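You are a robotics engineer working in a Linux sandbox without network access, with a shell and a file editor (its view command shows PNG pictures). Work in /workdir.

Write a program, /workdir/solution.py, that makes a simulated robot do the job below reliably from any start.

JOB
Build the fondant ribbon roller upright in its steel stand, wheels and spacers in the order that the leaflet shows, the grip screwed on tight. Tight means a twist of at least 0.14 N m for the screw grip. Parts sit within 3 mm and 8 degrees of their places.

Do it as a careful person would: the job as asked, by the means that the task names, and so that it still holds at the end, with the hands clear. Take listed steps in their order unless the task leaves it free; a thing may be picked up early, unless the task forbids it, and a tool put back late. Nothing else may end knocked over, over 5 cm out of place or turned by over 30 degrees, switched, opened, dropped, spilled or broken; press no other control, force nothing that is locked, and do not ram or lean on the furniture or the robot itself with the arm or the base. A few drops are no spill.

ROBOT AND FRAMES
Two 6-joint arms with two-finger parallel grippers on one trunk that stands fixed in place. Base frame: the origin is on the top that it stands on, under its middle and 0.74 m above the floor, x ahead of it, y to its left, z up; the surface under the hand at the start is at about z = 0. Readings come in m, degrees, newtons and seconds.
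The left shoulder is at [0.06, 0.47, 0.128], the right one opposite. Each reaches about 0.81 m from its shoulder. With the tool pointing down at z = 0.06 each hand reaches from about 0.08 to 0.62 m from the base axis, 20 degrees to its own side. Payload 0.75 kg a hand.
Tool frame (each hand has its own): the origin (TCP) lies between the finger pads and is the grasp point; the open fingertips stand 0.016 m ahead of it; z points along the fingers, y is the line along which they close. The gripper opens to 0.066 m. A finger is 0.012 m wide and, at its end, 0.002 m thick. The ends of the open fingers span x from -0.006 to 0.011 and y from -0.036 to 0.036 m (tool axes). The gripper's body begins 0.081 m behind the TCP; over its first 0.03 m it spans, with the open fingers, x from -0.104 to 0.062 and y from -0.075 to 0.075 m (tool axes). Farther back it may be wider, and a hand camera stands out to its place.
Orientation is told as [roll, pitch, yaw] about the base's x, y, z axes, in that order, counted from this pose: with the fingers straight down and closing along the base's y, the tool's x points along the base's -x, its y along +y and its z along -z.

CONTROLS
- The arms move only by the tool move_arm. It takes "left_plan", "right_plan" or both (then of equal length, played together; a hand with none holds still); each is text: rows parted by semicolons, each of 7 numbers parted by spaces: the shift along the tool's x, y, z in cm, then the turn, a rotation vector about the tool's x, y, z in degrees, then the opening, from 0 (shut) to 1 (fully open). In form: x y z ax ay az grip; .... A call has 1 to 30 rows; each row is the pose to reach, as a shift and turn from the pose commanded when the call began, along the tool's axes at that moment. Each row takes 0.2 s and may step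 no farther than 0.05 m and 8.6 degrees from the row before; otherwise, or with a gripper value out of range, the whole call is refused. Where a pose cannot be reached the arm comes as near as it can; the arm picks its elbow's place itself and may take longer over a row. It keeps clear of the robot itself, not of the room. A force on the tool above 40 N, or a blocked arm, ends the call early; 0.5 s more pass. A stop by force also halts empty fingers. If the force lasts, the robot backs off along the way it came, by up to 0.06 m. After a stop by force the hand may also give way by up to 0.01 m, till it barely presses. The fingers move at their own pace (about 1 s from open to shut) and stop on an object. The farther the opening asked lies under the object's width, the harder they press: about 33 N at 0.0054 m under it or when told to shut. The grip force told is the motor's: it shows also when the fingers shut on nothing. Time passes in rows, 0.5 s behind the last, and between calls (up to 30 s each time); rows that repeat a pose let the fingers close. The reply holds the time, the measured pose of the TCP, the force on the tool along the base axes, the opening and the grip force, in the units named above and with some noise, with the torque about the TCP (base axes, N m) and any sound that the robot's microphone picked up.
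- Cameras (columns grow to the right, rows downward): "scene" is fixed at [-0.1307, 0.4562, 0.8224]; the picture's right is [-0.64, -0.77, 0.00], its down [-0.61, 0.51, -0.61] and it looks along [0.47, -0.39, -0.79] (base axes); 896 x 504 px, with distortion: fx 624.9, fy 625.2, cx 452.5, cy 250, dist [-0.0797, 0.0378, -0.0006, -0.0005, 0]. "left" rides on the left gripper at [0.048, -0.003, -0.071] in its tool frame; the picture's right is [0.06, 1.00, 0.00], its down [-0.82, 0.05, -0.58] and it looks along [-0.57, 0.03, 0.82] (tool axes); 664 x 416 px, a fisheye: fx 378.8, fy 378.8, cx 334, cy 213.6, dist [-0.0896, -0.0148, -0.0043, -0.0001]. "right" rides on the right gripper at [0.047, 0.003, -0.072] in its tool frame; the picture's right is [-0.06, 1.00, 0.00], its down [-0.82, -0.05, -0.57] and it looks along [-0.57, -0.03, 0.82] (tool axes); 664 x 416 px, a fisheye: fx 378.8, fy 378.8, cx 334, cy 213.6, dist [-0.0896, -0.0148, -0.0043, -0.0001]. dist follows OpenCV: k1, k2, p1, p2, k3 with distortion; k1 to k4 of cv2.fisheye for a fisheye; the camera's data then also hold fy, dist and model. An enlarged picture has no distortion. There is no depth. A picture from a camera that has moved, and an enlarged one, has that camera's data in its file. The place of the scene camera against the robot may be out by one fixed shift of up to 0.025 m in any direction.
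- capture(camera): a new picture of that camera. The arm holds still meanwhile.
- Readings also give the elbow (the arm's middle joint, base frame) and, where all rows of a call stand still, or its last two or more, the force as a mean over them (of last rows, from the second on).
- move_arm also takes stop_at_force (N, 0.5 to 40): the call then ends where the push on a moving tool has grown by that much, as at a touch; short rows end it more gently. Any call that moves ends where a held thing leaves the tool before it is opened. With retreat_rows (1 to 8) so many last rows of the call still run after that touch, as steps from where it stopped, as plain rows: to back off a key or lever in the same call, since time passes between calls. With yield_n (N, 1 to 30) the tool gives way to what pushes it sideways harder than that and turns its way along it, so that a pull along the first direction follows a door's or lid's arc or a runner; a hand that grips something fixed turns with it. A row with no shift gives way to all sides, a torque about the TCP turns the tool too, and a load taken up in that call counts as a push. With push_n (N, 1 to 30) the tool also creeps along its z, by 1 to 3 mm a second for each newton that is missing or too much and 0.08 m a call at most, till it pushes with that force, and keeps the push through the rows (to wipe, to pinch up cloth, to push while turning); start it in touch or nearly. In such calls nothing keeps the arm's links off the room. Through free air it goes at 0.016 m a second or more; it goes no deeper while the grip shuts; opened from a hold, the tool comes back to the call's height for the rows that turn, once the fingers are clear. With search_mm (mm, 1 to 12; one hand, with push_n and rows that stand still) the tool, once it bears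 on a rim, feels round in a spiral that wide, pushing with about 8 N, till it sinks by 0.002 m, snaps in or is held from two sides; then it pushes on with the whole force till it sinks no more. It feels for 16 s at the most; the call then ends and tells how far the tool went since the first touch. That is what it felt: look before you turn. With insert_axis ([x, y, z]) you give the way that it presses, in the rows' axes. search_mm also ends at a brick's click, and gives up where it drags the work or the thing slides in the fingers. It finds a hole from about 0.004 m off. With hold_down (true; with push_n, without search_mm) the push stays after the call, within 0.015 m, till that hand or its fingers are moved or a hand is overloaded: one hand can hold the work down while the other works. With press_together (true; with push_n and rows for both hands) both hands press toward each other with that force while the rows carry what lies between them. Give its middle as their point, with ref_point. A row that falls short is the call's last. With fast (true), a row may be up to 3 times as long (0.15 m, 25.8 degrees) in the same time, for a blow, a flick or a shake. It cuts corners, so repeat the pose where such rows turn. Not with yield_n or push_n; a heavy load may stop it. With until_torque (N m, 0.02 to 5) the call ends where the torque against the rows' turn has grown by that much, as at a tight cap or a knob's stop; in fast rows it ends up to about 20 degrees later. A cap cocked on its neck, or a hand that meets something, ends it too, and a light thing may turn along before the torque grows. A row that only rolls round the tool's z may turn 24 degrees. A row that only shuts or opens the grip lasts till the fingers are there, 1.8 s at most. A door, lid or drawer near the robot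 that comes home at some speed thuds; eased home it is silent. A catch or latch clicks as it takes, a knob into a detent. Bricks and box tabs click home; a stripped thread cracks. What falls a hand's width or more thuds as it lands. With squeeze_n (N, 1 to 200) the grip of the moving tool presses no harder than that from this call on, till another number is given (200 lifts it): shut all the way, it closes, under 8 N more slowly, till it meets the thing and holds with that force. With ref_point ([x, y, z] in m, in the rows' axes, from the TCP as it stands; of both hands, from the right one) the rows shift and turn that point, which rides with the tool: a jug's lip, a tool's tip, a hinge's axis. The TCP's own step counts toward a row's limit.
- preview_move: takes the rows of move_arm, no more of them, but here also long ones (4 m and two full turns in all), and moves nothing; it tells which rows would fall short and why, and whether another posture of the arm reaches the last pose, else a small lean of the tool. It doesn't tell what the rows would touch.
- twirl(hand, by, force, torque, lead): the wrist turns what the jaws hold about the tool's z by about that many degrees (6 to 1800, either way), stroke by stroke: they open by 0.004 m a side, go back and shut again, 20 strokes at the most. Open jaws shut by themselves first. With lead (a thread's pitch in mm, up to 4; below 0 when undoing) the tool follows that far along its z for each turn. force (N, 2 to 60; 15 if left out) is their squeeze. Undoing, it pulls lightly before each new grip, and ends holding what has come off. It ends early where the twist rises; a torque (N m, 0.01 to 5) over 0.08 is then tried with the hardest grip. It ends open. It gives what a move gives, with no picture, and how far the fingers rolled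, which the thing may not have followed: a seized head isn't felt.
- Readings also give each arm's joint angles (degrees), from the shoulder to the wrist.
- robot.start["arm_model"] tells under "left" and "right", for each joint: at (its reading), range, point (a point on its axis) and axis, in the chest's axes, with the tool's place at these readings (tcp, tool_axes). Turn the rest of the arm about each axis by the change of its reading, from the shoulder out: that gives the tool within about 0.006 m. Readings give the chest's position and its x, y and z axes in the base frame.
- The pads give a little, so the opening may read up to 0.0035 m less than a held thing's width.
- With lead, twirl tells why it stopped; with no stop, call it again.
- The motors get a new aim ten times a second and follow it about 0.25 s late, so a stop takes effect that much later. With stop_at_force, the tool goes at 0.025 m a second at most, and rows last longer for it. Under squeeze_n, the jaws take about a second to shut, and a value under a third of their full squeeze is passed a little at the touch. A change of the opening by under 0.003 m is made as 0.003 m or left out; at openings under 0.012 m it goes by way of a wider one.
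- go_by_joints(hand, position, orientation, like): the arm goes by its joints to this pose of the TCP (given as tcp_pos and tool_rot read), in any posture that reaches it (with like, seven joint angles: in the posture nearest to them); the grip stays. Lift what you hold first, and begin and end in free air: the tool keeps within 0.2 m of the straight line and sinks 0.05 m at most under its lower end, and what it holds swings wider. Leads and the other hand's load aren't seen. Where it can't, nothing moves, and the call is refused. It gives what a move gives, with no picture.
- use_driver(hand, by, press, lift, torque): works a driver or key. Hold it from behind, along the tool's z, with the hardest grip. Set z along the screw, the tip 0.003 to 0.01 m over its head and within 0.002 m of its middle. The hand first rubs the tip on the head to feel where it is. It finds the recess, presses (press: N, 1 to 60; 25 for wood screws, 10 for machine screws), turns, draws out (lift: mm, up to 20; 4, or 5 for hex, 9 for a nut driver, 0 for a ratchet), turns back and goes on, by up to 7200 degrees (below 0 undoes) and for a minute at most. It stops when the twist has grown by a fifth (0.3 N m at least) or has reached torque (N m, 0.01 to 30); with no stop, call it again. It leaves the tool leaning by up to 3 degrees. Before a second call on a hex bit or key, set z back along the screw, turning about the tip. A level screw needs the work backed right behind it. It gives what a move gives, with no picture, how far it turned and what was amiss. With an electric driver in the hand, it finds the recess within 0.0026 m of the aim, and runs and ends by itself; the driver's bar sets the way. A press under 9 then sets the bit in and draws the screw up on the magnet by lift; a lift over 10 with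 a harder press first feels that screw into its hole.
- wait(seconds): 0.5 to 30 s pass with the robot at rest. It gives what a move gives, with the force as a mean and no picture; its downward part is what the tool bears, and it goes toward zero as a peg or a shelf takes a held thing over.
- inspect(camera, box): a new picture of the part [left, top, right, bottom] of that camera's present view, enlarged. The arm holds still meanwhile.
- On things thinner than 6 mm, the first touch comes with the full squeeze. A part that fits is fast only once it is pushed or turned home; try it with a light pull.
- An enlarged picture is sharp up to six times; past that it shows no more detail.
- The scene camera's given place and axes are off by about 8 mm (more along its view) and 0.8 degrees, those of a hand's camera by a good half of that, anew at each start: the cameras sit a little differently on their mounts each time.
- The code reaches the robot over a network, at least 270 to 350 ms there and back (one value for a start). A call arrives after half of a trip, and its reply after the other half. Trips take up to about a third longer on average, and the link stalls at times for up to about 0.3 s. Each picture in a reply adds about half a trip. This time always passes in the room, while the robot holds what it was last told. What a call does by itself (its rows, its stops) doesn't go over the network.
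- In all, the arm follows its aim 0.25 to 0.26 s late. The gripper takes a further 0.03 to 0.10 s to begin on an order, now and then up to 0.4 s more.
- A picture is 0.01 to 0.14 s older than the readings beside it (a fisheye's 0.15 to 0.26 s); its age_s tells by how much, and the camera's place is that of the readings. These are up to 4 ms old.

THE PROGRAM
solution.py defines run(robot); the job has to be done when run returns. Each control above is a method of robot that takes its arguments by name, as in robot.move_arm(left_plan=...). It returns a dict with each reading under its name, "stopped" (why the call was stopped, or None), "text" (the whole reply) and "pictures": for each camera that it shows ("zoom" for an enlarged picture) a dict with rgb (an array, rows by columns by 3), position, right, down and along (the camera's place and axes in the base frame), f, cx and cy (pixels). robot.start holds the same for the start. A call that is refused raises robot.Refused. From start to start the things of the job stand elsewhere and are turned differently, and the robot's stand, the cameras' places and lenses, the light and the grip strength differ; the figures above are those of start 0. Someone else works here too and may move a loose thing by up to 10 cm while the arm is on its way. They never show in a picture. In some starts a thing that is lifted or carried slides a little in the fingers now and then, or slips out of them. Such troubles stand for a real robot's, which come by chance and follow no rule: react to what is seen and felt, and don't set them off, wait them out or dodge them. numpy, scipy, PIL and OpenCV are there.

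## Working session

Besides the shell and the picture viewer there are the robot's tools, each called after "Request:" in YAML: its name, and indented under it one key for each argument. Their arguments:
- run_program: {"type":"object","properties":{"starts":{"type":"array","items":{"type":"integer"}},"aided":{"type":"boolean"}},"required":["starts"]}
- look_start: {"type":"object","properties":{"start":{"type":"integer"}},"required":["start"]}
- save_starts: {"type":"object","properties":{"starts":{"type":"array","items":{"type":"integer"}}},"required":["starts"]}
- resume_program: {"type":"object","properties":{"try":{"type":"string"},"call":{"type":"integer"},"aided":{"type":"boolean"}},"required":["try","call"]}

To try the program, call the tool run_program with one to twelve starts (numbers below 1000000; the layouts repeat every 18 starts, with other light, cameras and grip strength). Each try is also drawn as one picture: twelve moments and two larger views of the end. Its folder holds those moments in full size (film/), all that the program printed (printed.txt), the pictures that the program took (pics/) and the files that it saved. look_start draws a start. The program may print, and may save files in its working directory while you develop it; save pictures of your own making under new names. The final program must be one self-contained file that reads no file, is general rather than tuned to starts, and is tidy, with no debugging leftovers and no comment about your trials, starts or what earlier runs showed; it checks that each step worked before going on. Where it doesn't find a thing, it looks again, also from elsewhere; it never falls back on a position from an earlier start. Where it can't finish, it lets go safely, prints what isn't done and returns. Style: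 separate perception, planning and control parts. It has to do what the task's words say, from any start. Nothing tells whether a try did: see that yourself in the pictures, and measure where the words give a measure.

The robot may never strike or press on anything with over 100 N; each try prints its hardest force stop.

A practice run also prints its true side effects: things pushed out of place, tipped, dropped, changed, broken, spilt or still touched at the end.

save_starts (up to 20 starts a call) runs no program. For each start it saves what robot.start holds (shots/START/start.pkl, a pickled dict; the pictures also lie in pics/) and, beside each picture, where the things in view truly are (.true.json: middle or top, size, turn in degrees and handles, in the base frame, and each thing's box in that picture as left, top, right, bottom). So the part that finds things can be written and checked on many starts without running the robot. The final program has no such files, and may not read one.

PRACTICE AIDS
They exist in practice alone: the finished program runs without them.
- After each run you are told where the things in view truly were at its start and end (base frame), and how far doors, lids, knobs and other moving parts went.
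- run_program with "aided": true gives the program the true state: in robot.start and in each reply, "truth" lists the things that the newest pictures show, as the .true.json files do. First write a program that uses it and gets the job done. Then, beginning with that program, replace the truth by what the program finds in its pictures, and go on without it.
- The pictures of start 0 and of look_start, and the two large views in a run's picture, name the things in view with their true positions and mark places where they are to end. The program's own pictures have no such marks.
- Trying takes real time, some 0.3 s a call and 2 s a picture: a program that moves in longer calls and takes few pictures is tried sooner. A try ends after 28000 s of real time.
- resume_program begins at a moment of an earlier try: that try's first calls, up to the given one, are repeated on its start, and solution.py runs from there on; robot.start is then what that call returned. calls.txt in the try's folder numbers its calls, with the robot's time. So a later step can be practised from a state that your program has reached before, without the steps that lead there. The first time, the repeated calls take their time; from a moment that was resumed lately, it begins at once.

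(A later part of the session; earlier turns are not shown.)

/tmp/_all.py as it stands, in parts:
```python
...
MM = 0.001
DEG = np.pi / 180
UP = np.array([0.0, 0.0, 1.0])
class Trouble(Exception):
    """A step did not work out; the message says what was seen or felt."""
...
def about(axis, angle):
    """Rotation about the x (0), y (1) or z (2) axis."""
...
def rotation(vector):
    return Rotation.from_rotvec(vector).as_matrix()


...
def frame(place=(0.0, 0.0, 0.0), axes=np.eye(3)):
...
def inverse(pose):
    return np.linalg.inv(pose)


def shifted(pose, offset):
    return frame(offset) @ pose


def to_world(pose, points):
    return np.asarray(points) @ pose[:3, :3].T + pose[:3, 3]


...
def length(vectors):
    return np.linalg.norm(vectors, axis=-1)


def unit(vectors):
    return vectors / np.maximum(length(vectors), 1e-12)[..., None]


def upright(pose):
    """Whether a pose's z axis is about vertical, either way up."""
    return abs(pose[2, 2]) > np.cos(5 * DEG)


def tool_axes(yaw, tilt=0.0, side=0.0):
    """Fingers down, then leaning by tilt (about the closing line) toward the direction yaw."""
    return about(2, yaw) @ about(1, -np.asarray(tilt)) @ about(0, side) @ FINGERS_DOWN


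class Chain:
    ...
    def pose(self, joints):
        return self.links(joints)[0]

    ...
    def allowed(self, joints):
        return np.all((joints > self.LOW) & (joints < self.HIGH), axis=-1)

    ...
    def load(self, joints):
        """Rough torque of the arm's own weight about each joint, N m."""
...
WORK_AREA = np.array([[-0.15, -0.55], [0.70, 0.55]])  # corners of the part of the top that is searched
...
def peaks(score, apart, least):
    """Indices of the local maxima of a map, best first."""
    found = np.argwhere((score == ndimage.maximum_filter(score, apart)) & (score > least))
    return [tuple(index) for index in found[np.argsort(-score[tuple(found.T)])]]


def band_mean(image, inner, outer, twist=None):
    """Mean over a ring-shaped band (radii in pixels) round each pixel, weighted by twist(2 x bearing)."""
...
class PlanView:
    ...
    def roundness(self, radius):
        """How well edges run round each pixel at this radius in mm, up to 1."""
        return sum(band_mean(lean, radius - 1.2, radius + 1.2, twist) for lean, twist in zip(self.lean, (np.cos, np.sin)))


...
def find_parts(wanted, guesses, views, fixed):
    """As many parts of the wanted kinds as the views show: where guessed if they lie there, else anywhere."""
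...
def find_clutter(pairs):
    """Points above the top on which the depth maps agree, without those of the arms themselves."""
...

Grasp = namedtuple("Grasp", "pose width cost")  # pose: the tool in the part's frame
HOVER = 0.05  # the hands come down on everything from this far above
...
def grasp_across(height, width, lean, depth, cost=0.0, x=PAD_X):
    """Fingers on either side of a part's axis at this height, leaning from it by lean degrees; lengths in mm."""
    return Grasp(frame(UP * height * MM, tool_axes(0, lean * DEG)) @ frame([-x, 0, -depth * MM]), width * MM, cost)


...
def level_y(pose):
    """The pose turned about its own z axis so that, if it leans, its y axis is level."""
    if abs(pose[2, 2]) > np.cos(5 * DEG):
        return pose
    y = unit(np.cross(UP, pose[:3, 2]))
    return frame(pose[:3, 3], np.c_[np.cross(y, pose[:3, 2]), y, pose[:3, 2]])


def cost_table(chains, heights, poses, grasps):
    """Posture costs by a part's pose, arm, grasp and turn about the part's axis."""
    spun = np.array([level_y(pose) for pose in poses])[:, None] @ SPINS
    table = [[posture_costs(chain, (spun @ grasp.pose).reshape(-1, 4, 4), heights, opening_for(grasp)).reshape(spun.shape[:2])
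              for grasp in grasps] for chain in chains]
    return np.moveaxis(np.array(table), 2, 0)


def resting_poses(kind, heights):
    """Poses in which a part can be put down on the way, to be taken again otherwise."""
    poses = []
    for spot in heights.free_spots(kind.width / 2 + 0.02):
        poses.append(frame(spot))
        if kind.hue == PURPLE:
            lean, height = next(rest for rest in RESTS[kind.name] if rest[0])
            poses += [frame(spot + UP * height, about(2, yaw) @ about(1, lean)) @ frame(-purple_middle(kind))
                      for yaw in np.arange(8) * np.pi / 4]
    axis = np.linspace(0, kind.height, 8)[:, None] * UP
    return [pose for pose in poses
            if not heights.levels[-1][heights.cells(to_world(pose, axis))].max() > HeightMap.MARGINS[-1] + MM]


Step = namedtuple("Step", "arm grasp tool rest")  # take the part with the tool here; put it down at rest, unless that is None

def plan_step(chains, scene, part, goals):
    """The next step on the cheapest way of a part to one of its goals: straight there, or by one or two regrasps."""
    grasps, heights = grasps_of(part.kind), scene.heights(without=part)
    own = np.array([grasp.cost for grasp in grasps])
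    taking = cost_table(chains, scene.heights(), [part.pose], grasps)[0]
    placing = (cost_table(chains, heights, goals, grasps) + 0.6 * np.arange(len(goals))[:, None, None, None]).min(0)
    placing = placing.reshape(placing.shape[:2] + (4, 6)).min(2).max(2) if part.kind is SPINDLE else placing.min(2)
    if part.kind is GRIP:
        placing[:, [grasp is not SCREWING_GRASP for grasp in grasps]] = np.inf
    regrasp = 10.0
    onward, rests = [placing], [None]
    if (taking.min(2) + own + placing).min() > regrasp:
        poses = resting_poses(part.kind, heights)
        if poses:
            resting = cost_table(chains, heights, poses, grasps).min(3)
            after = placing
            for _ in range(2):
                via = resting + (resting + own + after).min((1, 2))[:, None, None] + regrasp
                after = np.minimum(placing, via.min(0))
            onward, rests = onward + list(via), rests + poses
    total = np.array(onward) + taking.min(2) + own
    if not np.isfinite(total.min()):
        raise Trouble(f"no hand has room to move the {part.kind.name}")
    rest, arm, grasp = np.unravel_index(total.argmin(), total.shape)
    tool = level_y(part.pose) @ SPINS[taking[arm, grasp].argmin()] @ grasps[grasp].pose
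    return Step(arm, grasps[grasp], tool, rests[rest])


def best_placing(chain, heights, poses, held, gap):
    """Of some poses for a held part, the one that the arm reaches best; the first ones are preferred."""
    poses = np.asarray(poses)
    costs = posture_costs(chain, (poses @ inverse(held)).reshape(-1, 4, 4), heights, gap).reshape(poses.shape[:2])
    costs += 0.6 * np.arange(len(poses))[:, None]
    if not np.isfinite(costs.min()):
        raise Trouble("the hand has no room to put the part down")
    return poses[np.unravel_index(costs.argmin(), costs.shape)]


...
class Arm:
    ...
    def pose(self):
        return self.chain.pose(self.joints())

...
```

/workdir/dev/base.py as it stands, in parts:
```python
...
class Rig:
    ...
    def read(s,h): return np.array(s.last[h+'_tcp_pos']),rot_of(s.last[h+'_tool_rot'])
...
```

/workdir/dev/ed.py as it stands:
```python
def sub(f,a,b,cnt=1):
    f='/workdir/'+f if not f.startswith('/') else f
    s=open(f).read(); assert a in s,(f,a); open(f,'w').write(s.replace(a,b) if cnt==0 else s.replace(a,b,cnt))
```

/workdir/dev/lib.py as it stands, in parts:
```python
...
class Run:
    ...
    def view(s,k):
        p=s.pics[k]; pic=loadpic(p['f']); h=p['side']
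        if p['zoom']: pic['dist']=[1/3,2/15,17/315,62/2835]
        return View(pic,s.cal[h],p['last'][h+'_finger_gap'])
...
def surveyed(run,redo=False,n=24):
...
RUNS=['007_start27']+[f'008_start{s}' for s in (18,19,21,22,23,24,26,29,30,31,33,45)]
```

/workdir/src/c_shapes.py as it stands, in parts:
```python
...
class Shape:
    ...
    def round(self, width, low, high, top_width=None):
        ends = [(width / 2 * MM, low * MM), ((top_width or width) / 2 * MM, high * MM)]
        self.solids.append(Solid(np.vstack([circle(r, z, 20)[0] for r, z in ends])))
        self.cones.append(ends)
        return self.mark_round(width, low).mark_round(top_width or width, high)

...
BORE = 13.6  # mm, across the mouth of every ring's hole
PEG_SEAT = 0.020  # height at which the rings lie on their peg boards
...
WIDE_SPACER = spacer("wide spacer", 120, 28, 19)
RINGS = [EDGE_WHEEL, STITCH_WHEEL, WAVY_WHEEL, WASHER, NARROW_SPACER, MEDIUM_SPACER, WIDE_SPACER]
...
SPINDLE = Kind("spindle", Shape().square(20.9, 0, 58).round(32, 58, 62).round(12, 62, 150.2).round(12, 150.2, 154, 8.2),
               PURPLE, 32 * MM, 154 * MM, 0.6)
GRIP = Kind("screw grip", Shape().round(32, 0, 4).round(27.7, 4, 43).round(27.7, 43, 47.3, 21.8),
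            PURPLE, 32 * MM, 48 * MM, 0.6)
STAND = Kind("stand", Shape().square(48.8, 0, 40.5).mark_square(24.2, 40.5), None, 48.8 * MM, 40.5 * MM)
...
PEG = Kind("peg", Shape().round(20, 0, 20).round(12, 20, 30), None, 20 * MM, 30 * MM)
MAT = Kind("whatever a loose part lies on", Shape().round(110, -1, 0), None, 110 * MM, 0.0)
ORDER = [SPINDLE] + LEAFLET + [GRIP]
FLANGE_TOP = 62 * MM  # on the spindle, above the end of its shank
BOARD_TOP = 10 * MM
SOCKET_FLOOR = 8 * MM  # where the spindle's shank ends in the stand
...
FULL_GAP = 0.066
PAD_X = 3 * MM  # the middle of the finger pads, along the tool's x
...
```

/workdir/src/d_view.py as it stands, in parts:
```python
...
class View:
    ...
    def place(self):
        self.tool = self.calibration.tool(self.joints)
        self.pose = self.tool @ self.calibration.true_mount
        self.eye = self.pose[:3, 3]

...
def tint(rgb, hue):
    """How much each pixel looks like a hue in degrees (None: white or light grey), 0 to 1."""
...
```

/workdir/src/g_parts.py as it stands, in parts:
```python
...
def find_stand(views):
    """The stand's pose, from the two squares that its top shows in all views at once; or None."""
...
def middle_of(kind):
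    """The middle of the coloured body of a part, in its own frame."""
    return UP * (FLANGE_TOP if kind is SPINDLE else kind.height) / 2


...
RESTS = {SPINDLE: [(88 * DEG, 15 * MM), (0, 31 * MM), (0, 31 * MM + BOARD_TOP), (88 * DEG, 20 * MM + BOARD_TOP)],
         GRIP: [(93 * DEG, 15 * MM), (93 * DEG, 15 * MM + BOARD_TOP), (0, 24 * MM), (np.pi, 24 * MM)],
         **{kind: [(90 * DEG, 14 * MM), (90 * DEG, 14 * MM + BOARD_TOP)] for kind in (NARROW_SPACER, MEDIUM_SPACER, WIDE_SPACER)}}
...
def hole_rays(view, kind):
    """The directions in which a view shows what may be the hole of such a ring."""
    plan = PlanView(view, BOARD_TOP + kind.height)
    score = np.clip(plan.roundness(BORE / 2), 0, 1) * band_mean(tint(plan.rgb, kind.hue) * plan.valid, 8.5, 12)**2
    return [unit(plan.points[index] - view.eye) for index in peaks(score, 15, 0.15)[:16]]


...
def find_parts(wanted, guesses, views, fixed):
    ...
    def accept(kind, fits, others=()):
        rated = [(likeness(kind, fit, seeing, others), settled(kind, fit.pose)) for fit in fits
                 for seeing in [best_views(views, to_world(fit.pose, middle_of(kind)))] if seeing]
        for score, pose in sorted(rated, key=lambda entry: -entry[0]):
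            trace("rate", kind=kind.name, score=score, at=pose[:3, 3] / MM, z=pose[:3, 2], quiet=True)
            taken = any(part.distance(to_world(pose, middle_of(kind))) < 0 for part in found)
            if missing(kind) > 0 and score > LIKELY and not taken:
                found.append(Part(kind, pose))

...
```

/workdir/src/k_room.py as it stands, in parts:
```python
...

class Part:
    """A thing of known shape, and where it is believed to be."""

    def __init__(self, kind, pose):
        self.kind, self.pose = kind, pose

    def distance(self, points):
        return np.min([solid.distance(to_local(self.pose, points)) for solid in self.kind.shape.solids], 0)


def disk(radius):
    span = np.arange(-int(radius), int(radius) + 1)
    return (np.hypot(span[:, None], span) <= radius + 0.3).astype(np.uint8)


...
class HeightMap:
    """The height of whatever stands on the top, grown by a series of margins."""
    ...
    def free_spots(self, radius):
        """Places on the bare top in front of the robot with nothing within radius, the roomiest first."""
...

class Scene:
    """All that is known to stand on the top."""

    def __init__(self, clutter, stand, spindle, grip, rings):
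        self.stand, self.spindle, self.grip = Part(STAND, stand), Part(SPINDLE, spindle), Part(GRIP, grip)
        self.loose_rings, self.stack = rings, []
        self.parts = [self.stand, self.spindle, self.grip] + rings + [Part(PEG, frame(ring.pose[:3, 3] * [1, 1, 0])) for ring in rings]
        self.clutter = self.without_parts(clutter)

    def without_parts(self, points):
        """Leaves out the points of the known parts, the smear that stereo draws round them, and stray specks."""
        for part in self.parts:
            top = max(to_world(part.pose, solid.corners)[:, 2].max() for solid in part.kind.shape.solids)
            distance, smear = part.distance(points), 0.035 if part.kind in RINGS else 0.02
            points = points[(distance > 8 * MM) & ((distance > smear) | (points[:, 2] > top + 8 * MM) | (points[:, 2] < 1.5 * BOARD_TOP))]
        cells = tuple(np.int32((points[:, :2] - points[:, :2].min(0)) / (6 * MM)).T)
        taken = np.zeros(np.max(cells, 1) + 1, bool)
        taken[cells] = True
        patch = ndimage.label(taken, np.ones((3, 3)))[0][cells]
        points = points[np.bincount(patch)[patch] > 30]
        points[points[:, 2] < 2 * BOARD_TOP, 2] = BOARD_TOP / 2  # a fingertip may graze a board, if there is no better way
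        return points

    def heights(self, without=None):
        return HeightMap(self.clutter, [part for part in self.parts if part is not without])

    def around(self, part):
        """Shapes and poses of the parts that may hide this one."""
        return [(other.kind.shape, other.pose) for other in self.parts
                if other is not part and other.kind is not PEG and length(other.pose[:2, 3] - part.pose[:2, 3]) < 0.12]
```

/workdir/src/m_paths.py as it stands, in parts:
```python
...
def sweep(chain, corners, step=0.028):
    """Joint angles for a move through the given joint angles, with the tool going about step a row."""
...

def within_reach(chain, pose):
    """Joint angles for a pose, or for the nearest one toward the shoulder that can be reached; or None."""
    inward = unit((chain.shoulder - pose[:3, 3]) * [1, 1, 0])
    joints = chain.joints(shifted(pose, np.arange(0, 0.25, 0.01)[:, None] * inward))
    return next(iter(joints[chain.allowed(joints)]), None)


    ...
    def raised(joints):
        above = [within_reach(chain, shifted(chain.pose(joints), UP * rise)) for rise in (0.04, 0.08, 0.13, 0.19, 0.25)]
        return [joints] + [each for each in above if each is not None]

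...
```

```bash
cd /workdir; ps aux | grep -c "dev/t2"; cat > dev/t28.py <<'EOF'
exec(open('/workdir/dev/lib.py').read())
import cProfile,pstats
VERBOSE=1
R=surveyed(sys.argv[1]); K={k.name:k for k in RINGS}
print([(n,(p*1000).round()) for n,p in R.rings if n in sys.argv[2:]])
pr=cProfile.Profile(); pr.enable()
P=find_parts([K[n] for n in sys.argv[2:]],[],R.views,[])
pr.disable(); pstats.Stats(pr).sort_stats('cumtime').print_stats(14)
EOF
export OMP_NUM_THREADS=1 OPENBLAS_NUM_THREADS=1; timeout 300 python dev/t28.py 007_start27 "wavy wheel" "stitch wheel" "narrow spacer" | cut -c1-170
```

```text
1
[('stitch wheel', array([398., 343.,  20.])), ('stitch wheel', array([219., 342.,  20.])), ('wavy wheel', array([308., 342.,  20.])), ('narrow spacer', array([244., -62.,
  rate kind=wavy wheel score=0.41 at=[ 251.34 -158.99   33.17] z=[-0.05 -0.1   0.99]
  rate kind=wavy wheel score=0.37 at=[ 206.45 -210.87   34.78] z=[-0.15  0.63  0.76]
  rate kind=wavy wheel score=0.32 at=[ 208.74 -159.89   37.06] z=[-0.82  0.05  0.56]
  rate kind=wavy wheel score=0.29 at=[ 250.26 -202.42   34.08] z=[ 0.04 -0.45  0.89]
  rate kind=wavy wheel score=0.27 at=[ 206.77 -141.32   34.99] z=[0.62 0.08 0.78]
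  rate kind=wavy wheel score=0.26 at=[ 190.36 -142.61   34.17] z=[-0.8   0.34  0.49]
  rate kind=wavy wheel score=0.23 at=[ 259.96 -142.08   33.15] z=[ 0.35 -0.38  0.85]
  rate kind=wavy wheel score=0.19 at=[ 237.78 -135.18   34.94] z=[-0.2  -0.51  0.84]
  rate kind=stitch wheel score=1.09 at=[218.14 341.24  20.  ] z=[0. 0. 1.]
  rate kind=stitch wheel score=1.04 at=[398.4  343.36  20.  ] z=[0. 0. 1.]
  rate kind=stitch wheel score=0.64 at=[403.39 359.7    8.59] z=[0.65 0.22 0.72]
  rate kind=narrow spacer score=1.14 at=[179.74 -75.32  20.  ] z=[0. 0. 1.]
  rate kind=narrow spacer score=1.14 at=[244.51 -62.5   20.  ] z=[0. 0. 1.]
  rate kind=narrow spacer score=0.58 at=[180.96 -70.52  24.14] z=[-0.31 -0.9  -0.31]
  rate kind=narrow spacer score=0.57 at=[178.31 -78.72  20.5 ] z=[0.29 0.89 0.35]
  rate kind=narrow spacer score=0.51 at=[243.52 -65.38  19.54] z=[-0.36 -0.93 -0.04]
  rate kind=narrow spacer score=0.44 at=[246.13 -53.65  26.92] z=[-0.2  -0.98 -0.09]
  rate kind=narrow spacer score=0.19 at=[ 181.26 -332.15   25.4 ] z=[0.98 0.16 0.14]
  rate kind=narrow spacer score=0.17 at=[ 182.2  -285.57   23.64] z=[0.97 0.21 0.1 ]
  rate kind=narrow spacer score=0.08 at=[ 179.97 -351.28   14.67] z=[-0.97 -0.25 -0.  ]
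         4339177 function calls (4321029 primitive calls) in 60.127 seconds

   Ordered by: cumulative time
   List reduced from 347 to 14 due to restriction <14>

   ncalls  tottime  percall  cumtime  percall filename:lineno(function)
        1    0.000    0.000   60.127   60.127 /tmp/_all.py:927(find_parts)
       16    0.049    0.003   57.323    3.583 /tmp/_all.py:907(fits_by_hole)
      423    1.392    0.003   38.816    0.092 /tmp/_all.py:514(fit_shape)
19731/1705    0.016    0.000   38.730    0.023 {built-in method builtins.max}
      416    0.005    0.000   35.338    0.085 /tmp/_all.py:916(<genexpr>)
     1269    0.032    0.000   24.115    0.019 /tmp/_all.py:471(__init__)
     4020    1.364    0.000   24.024    0.006 /tmp/_all.py:476(beside)
    27606    0.075    0.000   21.160    0.001 /tmp/_all.py:405(sample)
     4115    0.140    0.000   20.680    0.005 {built-in method builtins.sum}
    16080    2.943    0.000   17.811    0.001 /tmp/_all.py:490(<genexpr>)
       72    0.036    0.000   15.739    0.219 /tmp/_all.py:886(hole_rays)
    35566    0.052    0.000   15.508    0.000 /tmp/_all.py:390(project)
    35566   11.058    0.000   12.632    0.000 /tmp/_all.py:384(lens)
      423    6.631    0.016   11.079    0.026 /tmp/_all.py:499(best_of)
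```

```bash
cd /workdir; python - <<'EOF'
exec(open('/workdir/dev/ed.py').read())
f='src/g_parts.py'
sub(f,'''    score = np.clip(plan.roundness(BORE / 2), 0, 1) * band_mean(tint(plan.rgb, kind.hue) * plan.valid, 8.5, 12)**2
    return [unit(plan.points[index] - view.eye) for index in peaks(score, 15, 0.15)[:16]]''',
'''    colour, radius = tint(plan.rgb, kind.hue) * plan.valid, kind.width / 2 / MM
    rim = 0.5 + plan.roundness(radius) if kind.hue is None else 1 - band_mean(colour, radius + 3, radius + 7)
    score = np.clip(plan.roundness(BORE / 2), 0, 1) * np.clip(rim, 0, 1) * band_mean(colour, 8.5, 12)**2
    return [unit(plan.points[index] - view.eye) for index in peaks(score, 15, 0.12)[:16]]''')
sub(f,'''            taken = any(part.distance(to_world(pose, middle_of(kind))) < 0 for part in found)
''','''            middle = to_world(pose, middle_of(kind))
            taken = any(part.distance(middle) < (0.25 * kind.width if part.kind is kind else 0) for part in found)
''')
f='src/k_room.py'
s=open('/workdir/'+f).read()
a=s.index('class Part:'); b=s.index('def disk(')
s=s[:a]+s[b:]
s=s[:s.index('class Scene:')]+'''class Scene:
    """All that is known to stand on the top."""

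    def __init__(self, stand):
        self.stand, self.axis = Part(STAND, stand), shifted(stand, UP * SOCKET_FLOOR)
        self.built, self.loose, self.pegs, self.clutter = [], [], [], np.zeros((0, 3))

    def seat(self):
        """The pose of the next part when it is in its place."""
        return shifted(self.axis, UP * sum(FLANGE_TOP if part.kind is SPINDLE else part.kind.height for part in self.built))

    def tip(self):
        return to_world(self.axis, UP * SPINDLE.height)

    def on_axis(self, part):
        return part.pose[2, 2] > np.cos(8 * DEG) and length(part.pose[:2, 3] - self.axis[:2, 3]) < 4 * MM

    def add_built(self, part):
        part.pose = self.seat()
        self.loose.remove(part)
        self.built.append(part)

    def parts(self):
        return [self.stand] + self.built + self.loose

    def update(self, loose, points):
        """Takes over newly found loose parts, and as clutter the points that no known thing explains."""
        self.loose = loose
        self.pegs = [peg for peg in self.pegs if all(part.distance(peg.pose[:3, 3] + UP * PEG_SEAT) > 5 * MM for part in loose)]
        self.pegs += [Part(PEG, frame(part.pose[:3, 3] * [1, 1, 0])) for part in loose if self.on_peg(part)]
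        for part in self.parts() + self.pegs:
            distance, smear = part.distance(points), 0.035 if part.kind in RINGS else 0.02
            apart = (distance > smear) | (points[:, 2] > part.corners()[:, 2].max() + 8 * MM) | (points[:, 2] < 1.5 * BOARD_TOP)
            points = points[(distance > 8 * MM) & apart]
        cells = tuple(np.int32((points[:, :2] - WORK_AREA[0] + 0.2) / (6 * MM)).T)
        taken = np.zeros(np.max(cells, 1, initial=0) + 1, bool)
        taken[cells] = True
        patch = ndimage.label(taken, np.ones((3, 3)))[0][cells]
        self.clutter = points[np.bincount(patch)[patch] > 30]
        self.clutter[self.clutter[:, 2] < 2 * BOARD_TOP, 2] = BOARD_TOP / 2  # a fingertip may graze a board, if need be

    @staticmethod
    def on_peg(part):
        return part.kind in RINGS and upright(part.pose) and part.pose[2, 3] == PEG_SEAT

    def heights(self, without=None):
        return HeightMap(self.clutter, [part for part in self.parts() + self.pegs if part is not without])

    def heights_for_taking(self, part):
        """The heights with the ground under a ring that is off its peg: the fingers cannot reach below it."""
        heights = self.parts() + self.pegs
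        if part.kind in RINGS and not self.on_peg(part):
            heights.append(Part(MAT, frame([*part.pose[:2, 3], max(part.corners()[:, 2].min() - MM, 0)])))
        return HeightMap(self.clutter, heights)


'''
s=s.replace('''        heights = self.parts() + self.pegs
''','''        things = self.parts() + self.pegs
''').replace('heights.append(Part(MAT','things.append(Part(MAT').replace('HeightMap(self.clutter, heights)','HeightMap(self.clutter, things)')
open('/workdir/'+f,'w').write(s)
EOF
cat > src/l_grasps.py <<'EOF'
# ----------------------------------------------------------------------------
# Planning: grasps, and the steps that bring a part to its place
# ----------------------------------------------------------------------------

Grasp = namedtuple("Grasp", "pose width cost")  # pose: the tool in the part's frame
Goal = namedtuple("Goal", "poses entry")  # where a part may be let go, best first; it comes down from the height entry
HOVER = 0.05  # the hands come down on loose parts from this far above
SPINS = frame(axes=about(2, np.arange(24) * 15 * DEG))


def grasp_across(height, width, lean, depth, cost=0.0, x=PAD_X):
    """Fingers on either side of a part's axis at this height, leaning from it by lean degrees; lengths in mm."""
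    return Grasp(frame(UP * height * MM, tool_axes(0, lean * DEG)) @ frame([-x, 0, -depth * MM]), width * MM, cost)


SCREWING_GRASP = grasp_across(17, 27.7, 0, 8, x=0.0)


def grasps_of(part):
    kind, steep = part.kind, [sign * lean for lean in (35, 42, 50, 57) for sign in (-1, 1)]
    if kind is SPINDLE:
        return ([grasp_across(height, 12, lean, 8, cost + abs(lean) / 10)
                 for height, cost in ((110, 0), (132, 1)) for lean in (0, -10, 10, -20, 20)]
                + [grasp_across(76, 12, lean, 8, 4) for lean in steep]
                + [grasp_across(69, 12, lean, 8) for lean in (-110, -90, -70, 70, 90, 110)])
    if kind is GRIP:
        by_ends = [Grasp(frame(UP * 23.6 * MM, about(0, sign * np.pi / 2)) @ frame([-PAD_X, 0, -7.5 * MM]), 47.3 * MM, 1.5)
                   for sign in (-1, 1)]
        return ([SCREWING_GRASP] + by_ends + [grasp_across(32, 27.7, lean, 8, 0.5) for lean in (-20, 20, -160, 160, 180)]
                + [grasp_across(26, 27.7, lean, 8) for lean in steep + [-140, -130, 130, 140]]
                + [grasp_across(height, 27.7, lean, depth, cost + abs(height - 24) / 15) for height in (13, 24, 36)
                   for lean in (-110, -90, -70, 70, 90, 110) for depth, cost in ((8, 0), (12, 1.5))])
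    leans = [0, -10, 10, -20, 20, -30, 30] + [-42, 42, -50, 50, -90, 90] * (not Scene.on_peg(part))
    return [grasp_across(kind.height / MM / 2, kind.width / MM, lean, depth, cost + min(abs(lean), 50) / 10)
            for lean in leans for depth, cost in ((8, 0), (11.5, 1.5), (14.5, 4))]


def opening_for(grasp):
    return min(grasp.width + 16 * MM, FULL_GAP)


def goal_of(kind, scene):
    """Where the next part may be let go: rings slide the last of the way, and the grip is set on the rod's tip."""
    if kind is SPINDLE:
        return Goal(scene.seat() @ frame(np.outer((1, 8, 15), UP) * MM), STAND.height + 0.02)
    entry = scene.tip()[2] + 0.012
    if kind is GRIP:
        return Goal(frame([scene.tip() - UP * 3 * MM]), entry)
    poses = scene.seat() @ frame(np.outer((3, 7, 11, 15, 20, 26, 33), UP) * MM)
    return Goal(poses[poses[:, 2, 3] < entry - 0.02], entry)


def posture_costs(chain, tools, rise, heights, gap):
    """How awkward each tool pose is; infinite where it, or the way down to it from rise above, is out of reach or blocked."""
    joints, above = chain.joints(tools), chain.joints(shifted(tools, np.multiply.outer(rise, UP)))
    costs = np.full(len(tools), np.inf)
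    possible = chain.allowed(joints) & chain.allowed(above) & (np.abs(above - joints).max(-1) < 50 * DEG)
    possible &= np.abs(tools[:, 2, 1]) < np.sin(25 * DEG)
    if possible.any():
        fingers, body = heights.rooms(chain, joints[possible], gap)
        spare = np.minimum(np.minimum(above - chain.LOW, chain.HIGH - above), np.minimum(joints - chain.LOW, chain.HIGH - joints))
        costs[possible] = (np.interp(fingers / MM, [-1, 0, 2, 4, 7], [np.inf, 5, 2, 0.5, 0])
                           + np.interp(body / MM, [2, 4, 7, 10, 14, 20, 28], [np.inf, 12, 6, 3, 1.5, 0.5, 0])
                           + np.sum(np.maximum(1 - spare[possible] / (20 * DEG), 0), 1) * 2
                           + np.abs(joints[possible, 5]) / np.pi + 12 * np.abs(tools[possible, 2, 1]))
    return np.nan_to_num(costs, nan=np.inf, posinf=np.inf)


def level_y(pose):
    """The pose turned about its own z axis so that, if it leans, its y axis is level."""
    if upright(pose):
        return pose
    y = unit(np.cross(UP, pose[:3, 2]))
    return frame(pose[:3, 3], np.c_[np.cross(y, pose[:3, 2]), y, pose[:3, 2]])


def cost_table(chains, heights, poses, grasps, rise=HOVER):
    """Posture costs by a part's pose, arm, grasp and turn about the part's axis."""
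    spun = np.array([level_y(pose) for pose in poses])[:, None] @ SPINS
    rise = np.repeat(np.broadcast_to(rise, len(poses)), len(SPINS))
    table = [[posture_costs(chain, (spun @ grasp.pose).reshape(-1, 4, 4), rise, heights, opening_for(grasp)).reshape(spun.shape[:2])
              for grasp in grasps] for chain in chains]
    return np.moveaxis(np.array(table), 2, 0)


def resting_poses(kind, heights):
    """Poses in which a part can be put down on the way, to be taken again otherwise."""
    poses = []
    for spot in heights.free_spots(kind.width / 2 + 0.02):
        poses.append(frame(spot))
        if kind in (SPINDLE, GRIP, WIDE_SPACER):
            lean, height = RESTS[kind][0]
            poses += [frame(spot + UP * height, about(2, yaw) @ about(1, lean)) @ frame(-middle_of(kind))
                      for yaw in np.arange(8) * np.pi / 4]
    axis = np.linspace(0, kind.height, 8)[:, None] * UP
    return [pose for pose in poses
            if not heights.levels[-1][heights.cells(to_world(pose, axis))].max() > HeightMap.MARGINS[-1] + MM]


Step = namedtuple("Step", "arm grasp tool rest")  # take the part with the tool here; put it down at rest, unless that is None


def plan_step(chains, scene, part, goal):
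    """The next step on the cheapest way of a part to its goal: straight there, or by one or two regrasps."""
    grasps, heights = grasps_of(part), scene.heights(without=part)
    own = np.array([grasp.cost for grasp in grasps])
    taking = cost_table(chains, scene.heights_for_taking(part), [part.pose], grasps)[0]
    placing = cost_table(chains, heights, goal.poses, grasps, goal.entry - goal.poses[:, 2, 3])
    placing = (placing + 0.6 * np.arange(len(placing))[:, None, None, None]).min(0)
    placing = placing.reshape(placing.shape[:2] + (4, 6)).min(2).max(2) if part.kind is SPINDLE else placing.min(2)
    if part.kind is GRIP:
        placing[:, [grasp is not SCREWING_GRASP for grasp in grasps]] = np.inf
    regrasp = 20.0 if part.kind in RINGS else 10.0
    onward, rests = [placing], [None]
    if (taking.min(2) + own + placing).min() > regrasp:
        poses = resting_poses(part.kind, heights)
        if poses:
            resting = cost_table(chains, heights, poses, grasps).min(3)
            after = placing
            for _ in range(2):
                via = resting + (resting + own + after).min((1, 2))[:, None, None] + regrasp
                after = np.minimum(placing, via.min(0))
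            onward, rests = onward + list(via), rests + poses
    total = np.array(onward) + taking.min(2) + own
    if not np.isfinite(total.min()):
        raise Trouble(f"no hand has room to move the {part.kind.name}")
    rest, arm, grasp = np.unravel_index(total.argmin(), total.shape)
    tool = level_y(part.pose) @ SPINS[taking[arm, grasp].argmin()] @ grasps[grasp].pose
    return Step(arm, grasps[grasp], tool, rests[rest])


def best_placing(chain, heights, goal, held, gap, spins=SPINS):
    """Of a goal's poses, turned about their axes, the one that the arm reaches best with the part as it is held."""
    poses = goal.poses[:, None] @ spins
    rise = (goal.entry - poses[..., 2, 3]).ravel()
    costs = posture_costs(chain, (poses @ inverse(held)).reshape(-1, 4, 4), rise, heights, gap).reshape(poses.shape[:2])
    costs += 0.6 * np.arange(len(poses))[:, None]
    if not np.isfinite(costs.min()):
        raise Trouble("the hand has no room to put the part down")
    return poses[np.unravel_index(costs.argmin(), costs.shape)]


EOF
python - <<'EOF'
exec(open('/workdir/dev/ed.py').read())
f='src/m_paths.py'
s=open('/workdir/'+f).read()
s=s[:s.index('def within_reach')]+'''def raised(chain, pose, rise):
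    """Joint angles for the tool higher up; out of reach, it leans, then comes nearer to the shoulder. None if nothing helps."""
    inward = unit((chain.shoulder - pose[:3, 3]) * [1, 1, 0])
    yielding = np.arange(40)[:, None]
    axes = rotation(np.cross(UP, inward) * np.minimum(yielding, 12) * DEG) @ pose[:3, :3]
    joints = chain.joints(frame(pose[:3, 3] + UP * rise + inward * np.maximum(yielding - 12, 0) * 0.01, axes))
    return next(iter(joints[chain.allowed(joints) & (joints[:, 2] > 28 * DEG)]), None)


def route(chain, heights, start, end, gap, load=None):
    """A path of joint angles between two postures, rising over whatever is in the way."""
    def above(joints):
        higher = [raised(chain, chain.pose(joints), rise) for rise in (0.04, 0.08, 0.13, 0.19, 0.25)]
        return [joints] + [each for each in higher if each is not None]

    def rooms(corners):
        return np.minimum(*heights.rooms(chain, sweep(chain, corners, 0.012), gap, load))

    def cost(corners):
        return np.sum(np.interp(rooms(corners) / MM, [-1, 4, 10, 20, 28], [200, 30, 5, 0.5, 0]) + 0.25)

    corners = min(([start, up, down, end] for up in above(start) for down in above(end)), key=cost)
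    if not np.trim_zeros(rooms(corners) >= 0).all():
        raise Trouble("the arm has no free way")
    return sweep(chain, corners)


'''
open('/workdir/'+f,'w').write(s)
EOF
cat > dev/t18.py <<'EOF'
exec(open('/workdir/dev/lib.py').read())
import os
def scene_of(run):
    R=surveyed(run); f=f'/tmp/scene2_{run}.pkl'; K={k.name:k for k in ORDER}
    if not os.path.exists(f):
        st=find_stand(R.views); P=find_parts(ORDER,[Part(K[n],frame(p)) for n,p in R.rings],R.views,[Part(STAND,st)])
        pickle.dump((find_clutter(list(zip(R.views[::2],R.views[1::2]))),st,[(p.kind.name,p.pose) for p in P]),open(f,'wb'))
    c,st,P=pickle.load(open(f,'rb')); S=Scene(st); S.update([Part(K[n],p) for n,p in P],c)
    return R,S
def show(S,st,part,ch):
    z=part.pose[:3,2]; H=S.heights(); q=ch[st.arm].joints(st.tool); r=H.rooms(ch[st.arm],q[None],opening_for(st.grasp))
    return f"{'LR'[st.arm]}{np.arccos(min(1,-st.tool[2,2]))/DEG:.0f}°[{r[0][0]*1000:.0f},{r[1][0]*1000:.0f}]"+('' if st.rest is None else f"→({st.rest[0,3]:.2f},{st.rest[1,3]:.2f},{'up' if st.rest[2,2]>.9 else 'lie'})")
if __name__=='__main__':
  for run in RUNS[int(sys.argv[1])::2]:
    t=time.time(); R,S=scene_of(run); ch=[c.chain for c in R.cal.values()]; o=[]; n=len(S.loose)
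    for k in ORDER:
        part=next((r for r in S.loose if r.kind is k),None)
        if part is None: continue
        out=[]
        try:
            for _ in range(4):
                st=plan_step(ch,S,part,goal_of(k,S)); out.append(show(S,st,part,ch))
                if st.rest is None: break
                part.pose=st.rest
        except Trouble as e: out.append(str(e))
        o.append(' '.join(out)); S.add_built(part)
    print(run,n,S.stand.pose[:2,3],'|'.join(o),f'{time.time()-t:.0f}s',flush=True)
EOF
export OMP_NUM_THREADS=1 OPENBLAS_NUM_THREADS=1; (python dev/t18.py 0 > /tmp/o0.txt 2>&1 &); (python dev/t18.py 1 > /tmp/o1.txt 2>&1 &); sleep 100; cat /tmp/o0.txt /tmp/o1.txt
```

```text
007_start27 13 [0.3  0.12] L0°[7,28]|L0°[7,28]|L0°[4,28]|L0°[4,28]|L0°[7,28]|L0°[4,28]|L0°[7,28]|L0°[7,20]|L0°[7,28]|L10°[4,28]|L0°[4,28]|L0°[7,28]|L35°[4,20]→(0.12,0.12,up) L0°[4,28] 50s
008_start18 13 [0.3  0.07] L0°[7,28]|L0°[7,28]|L0°[4,28]|R20°[4,28]|L0°[7,28]|L0°[4,28]|L0°[7,28]|R20°[7,28]|L0°[4,28]|R20°[7,28]|L0°[4,28]|L10°[7,20]|R17°[4,10]→(0.08,-0.16,lie) R51°[4,20]→(0.40,0.06,up) L0°[4,14] 58s
```

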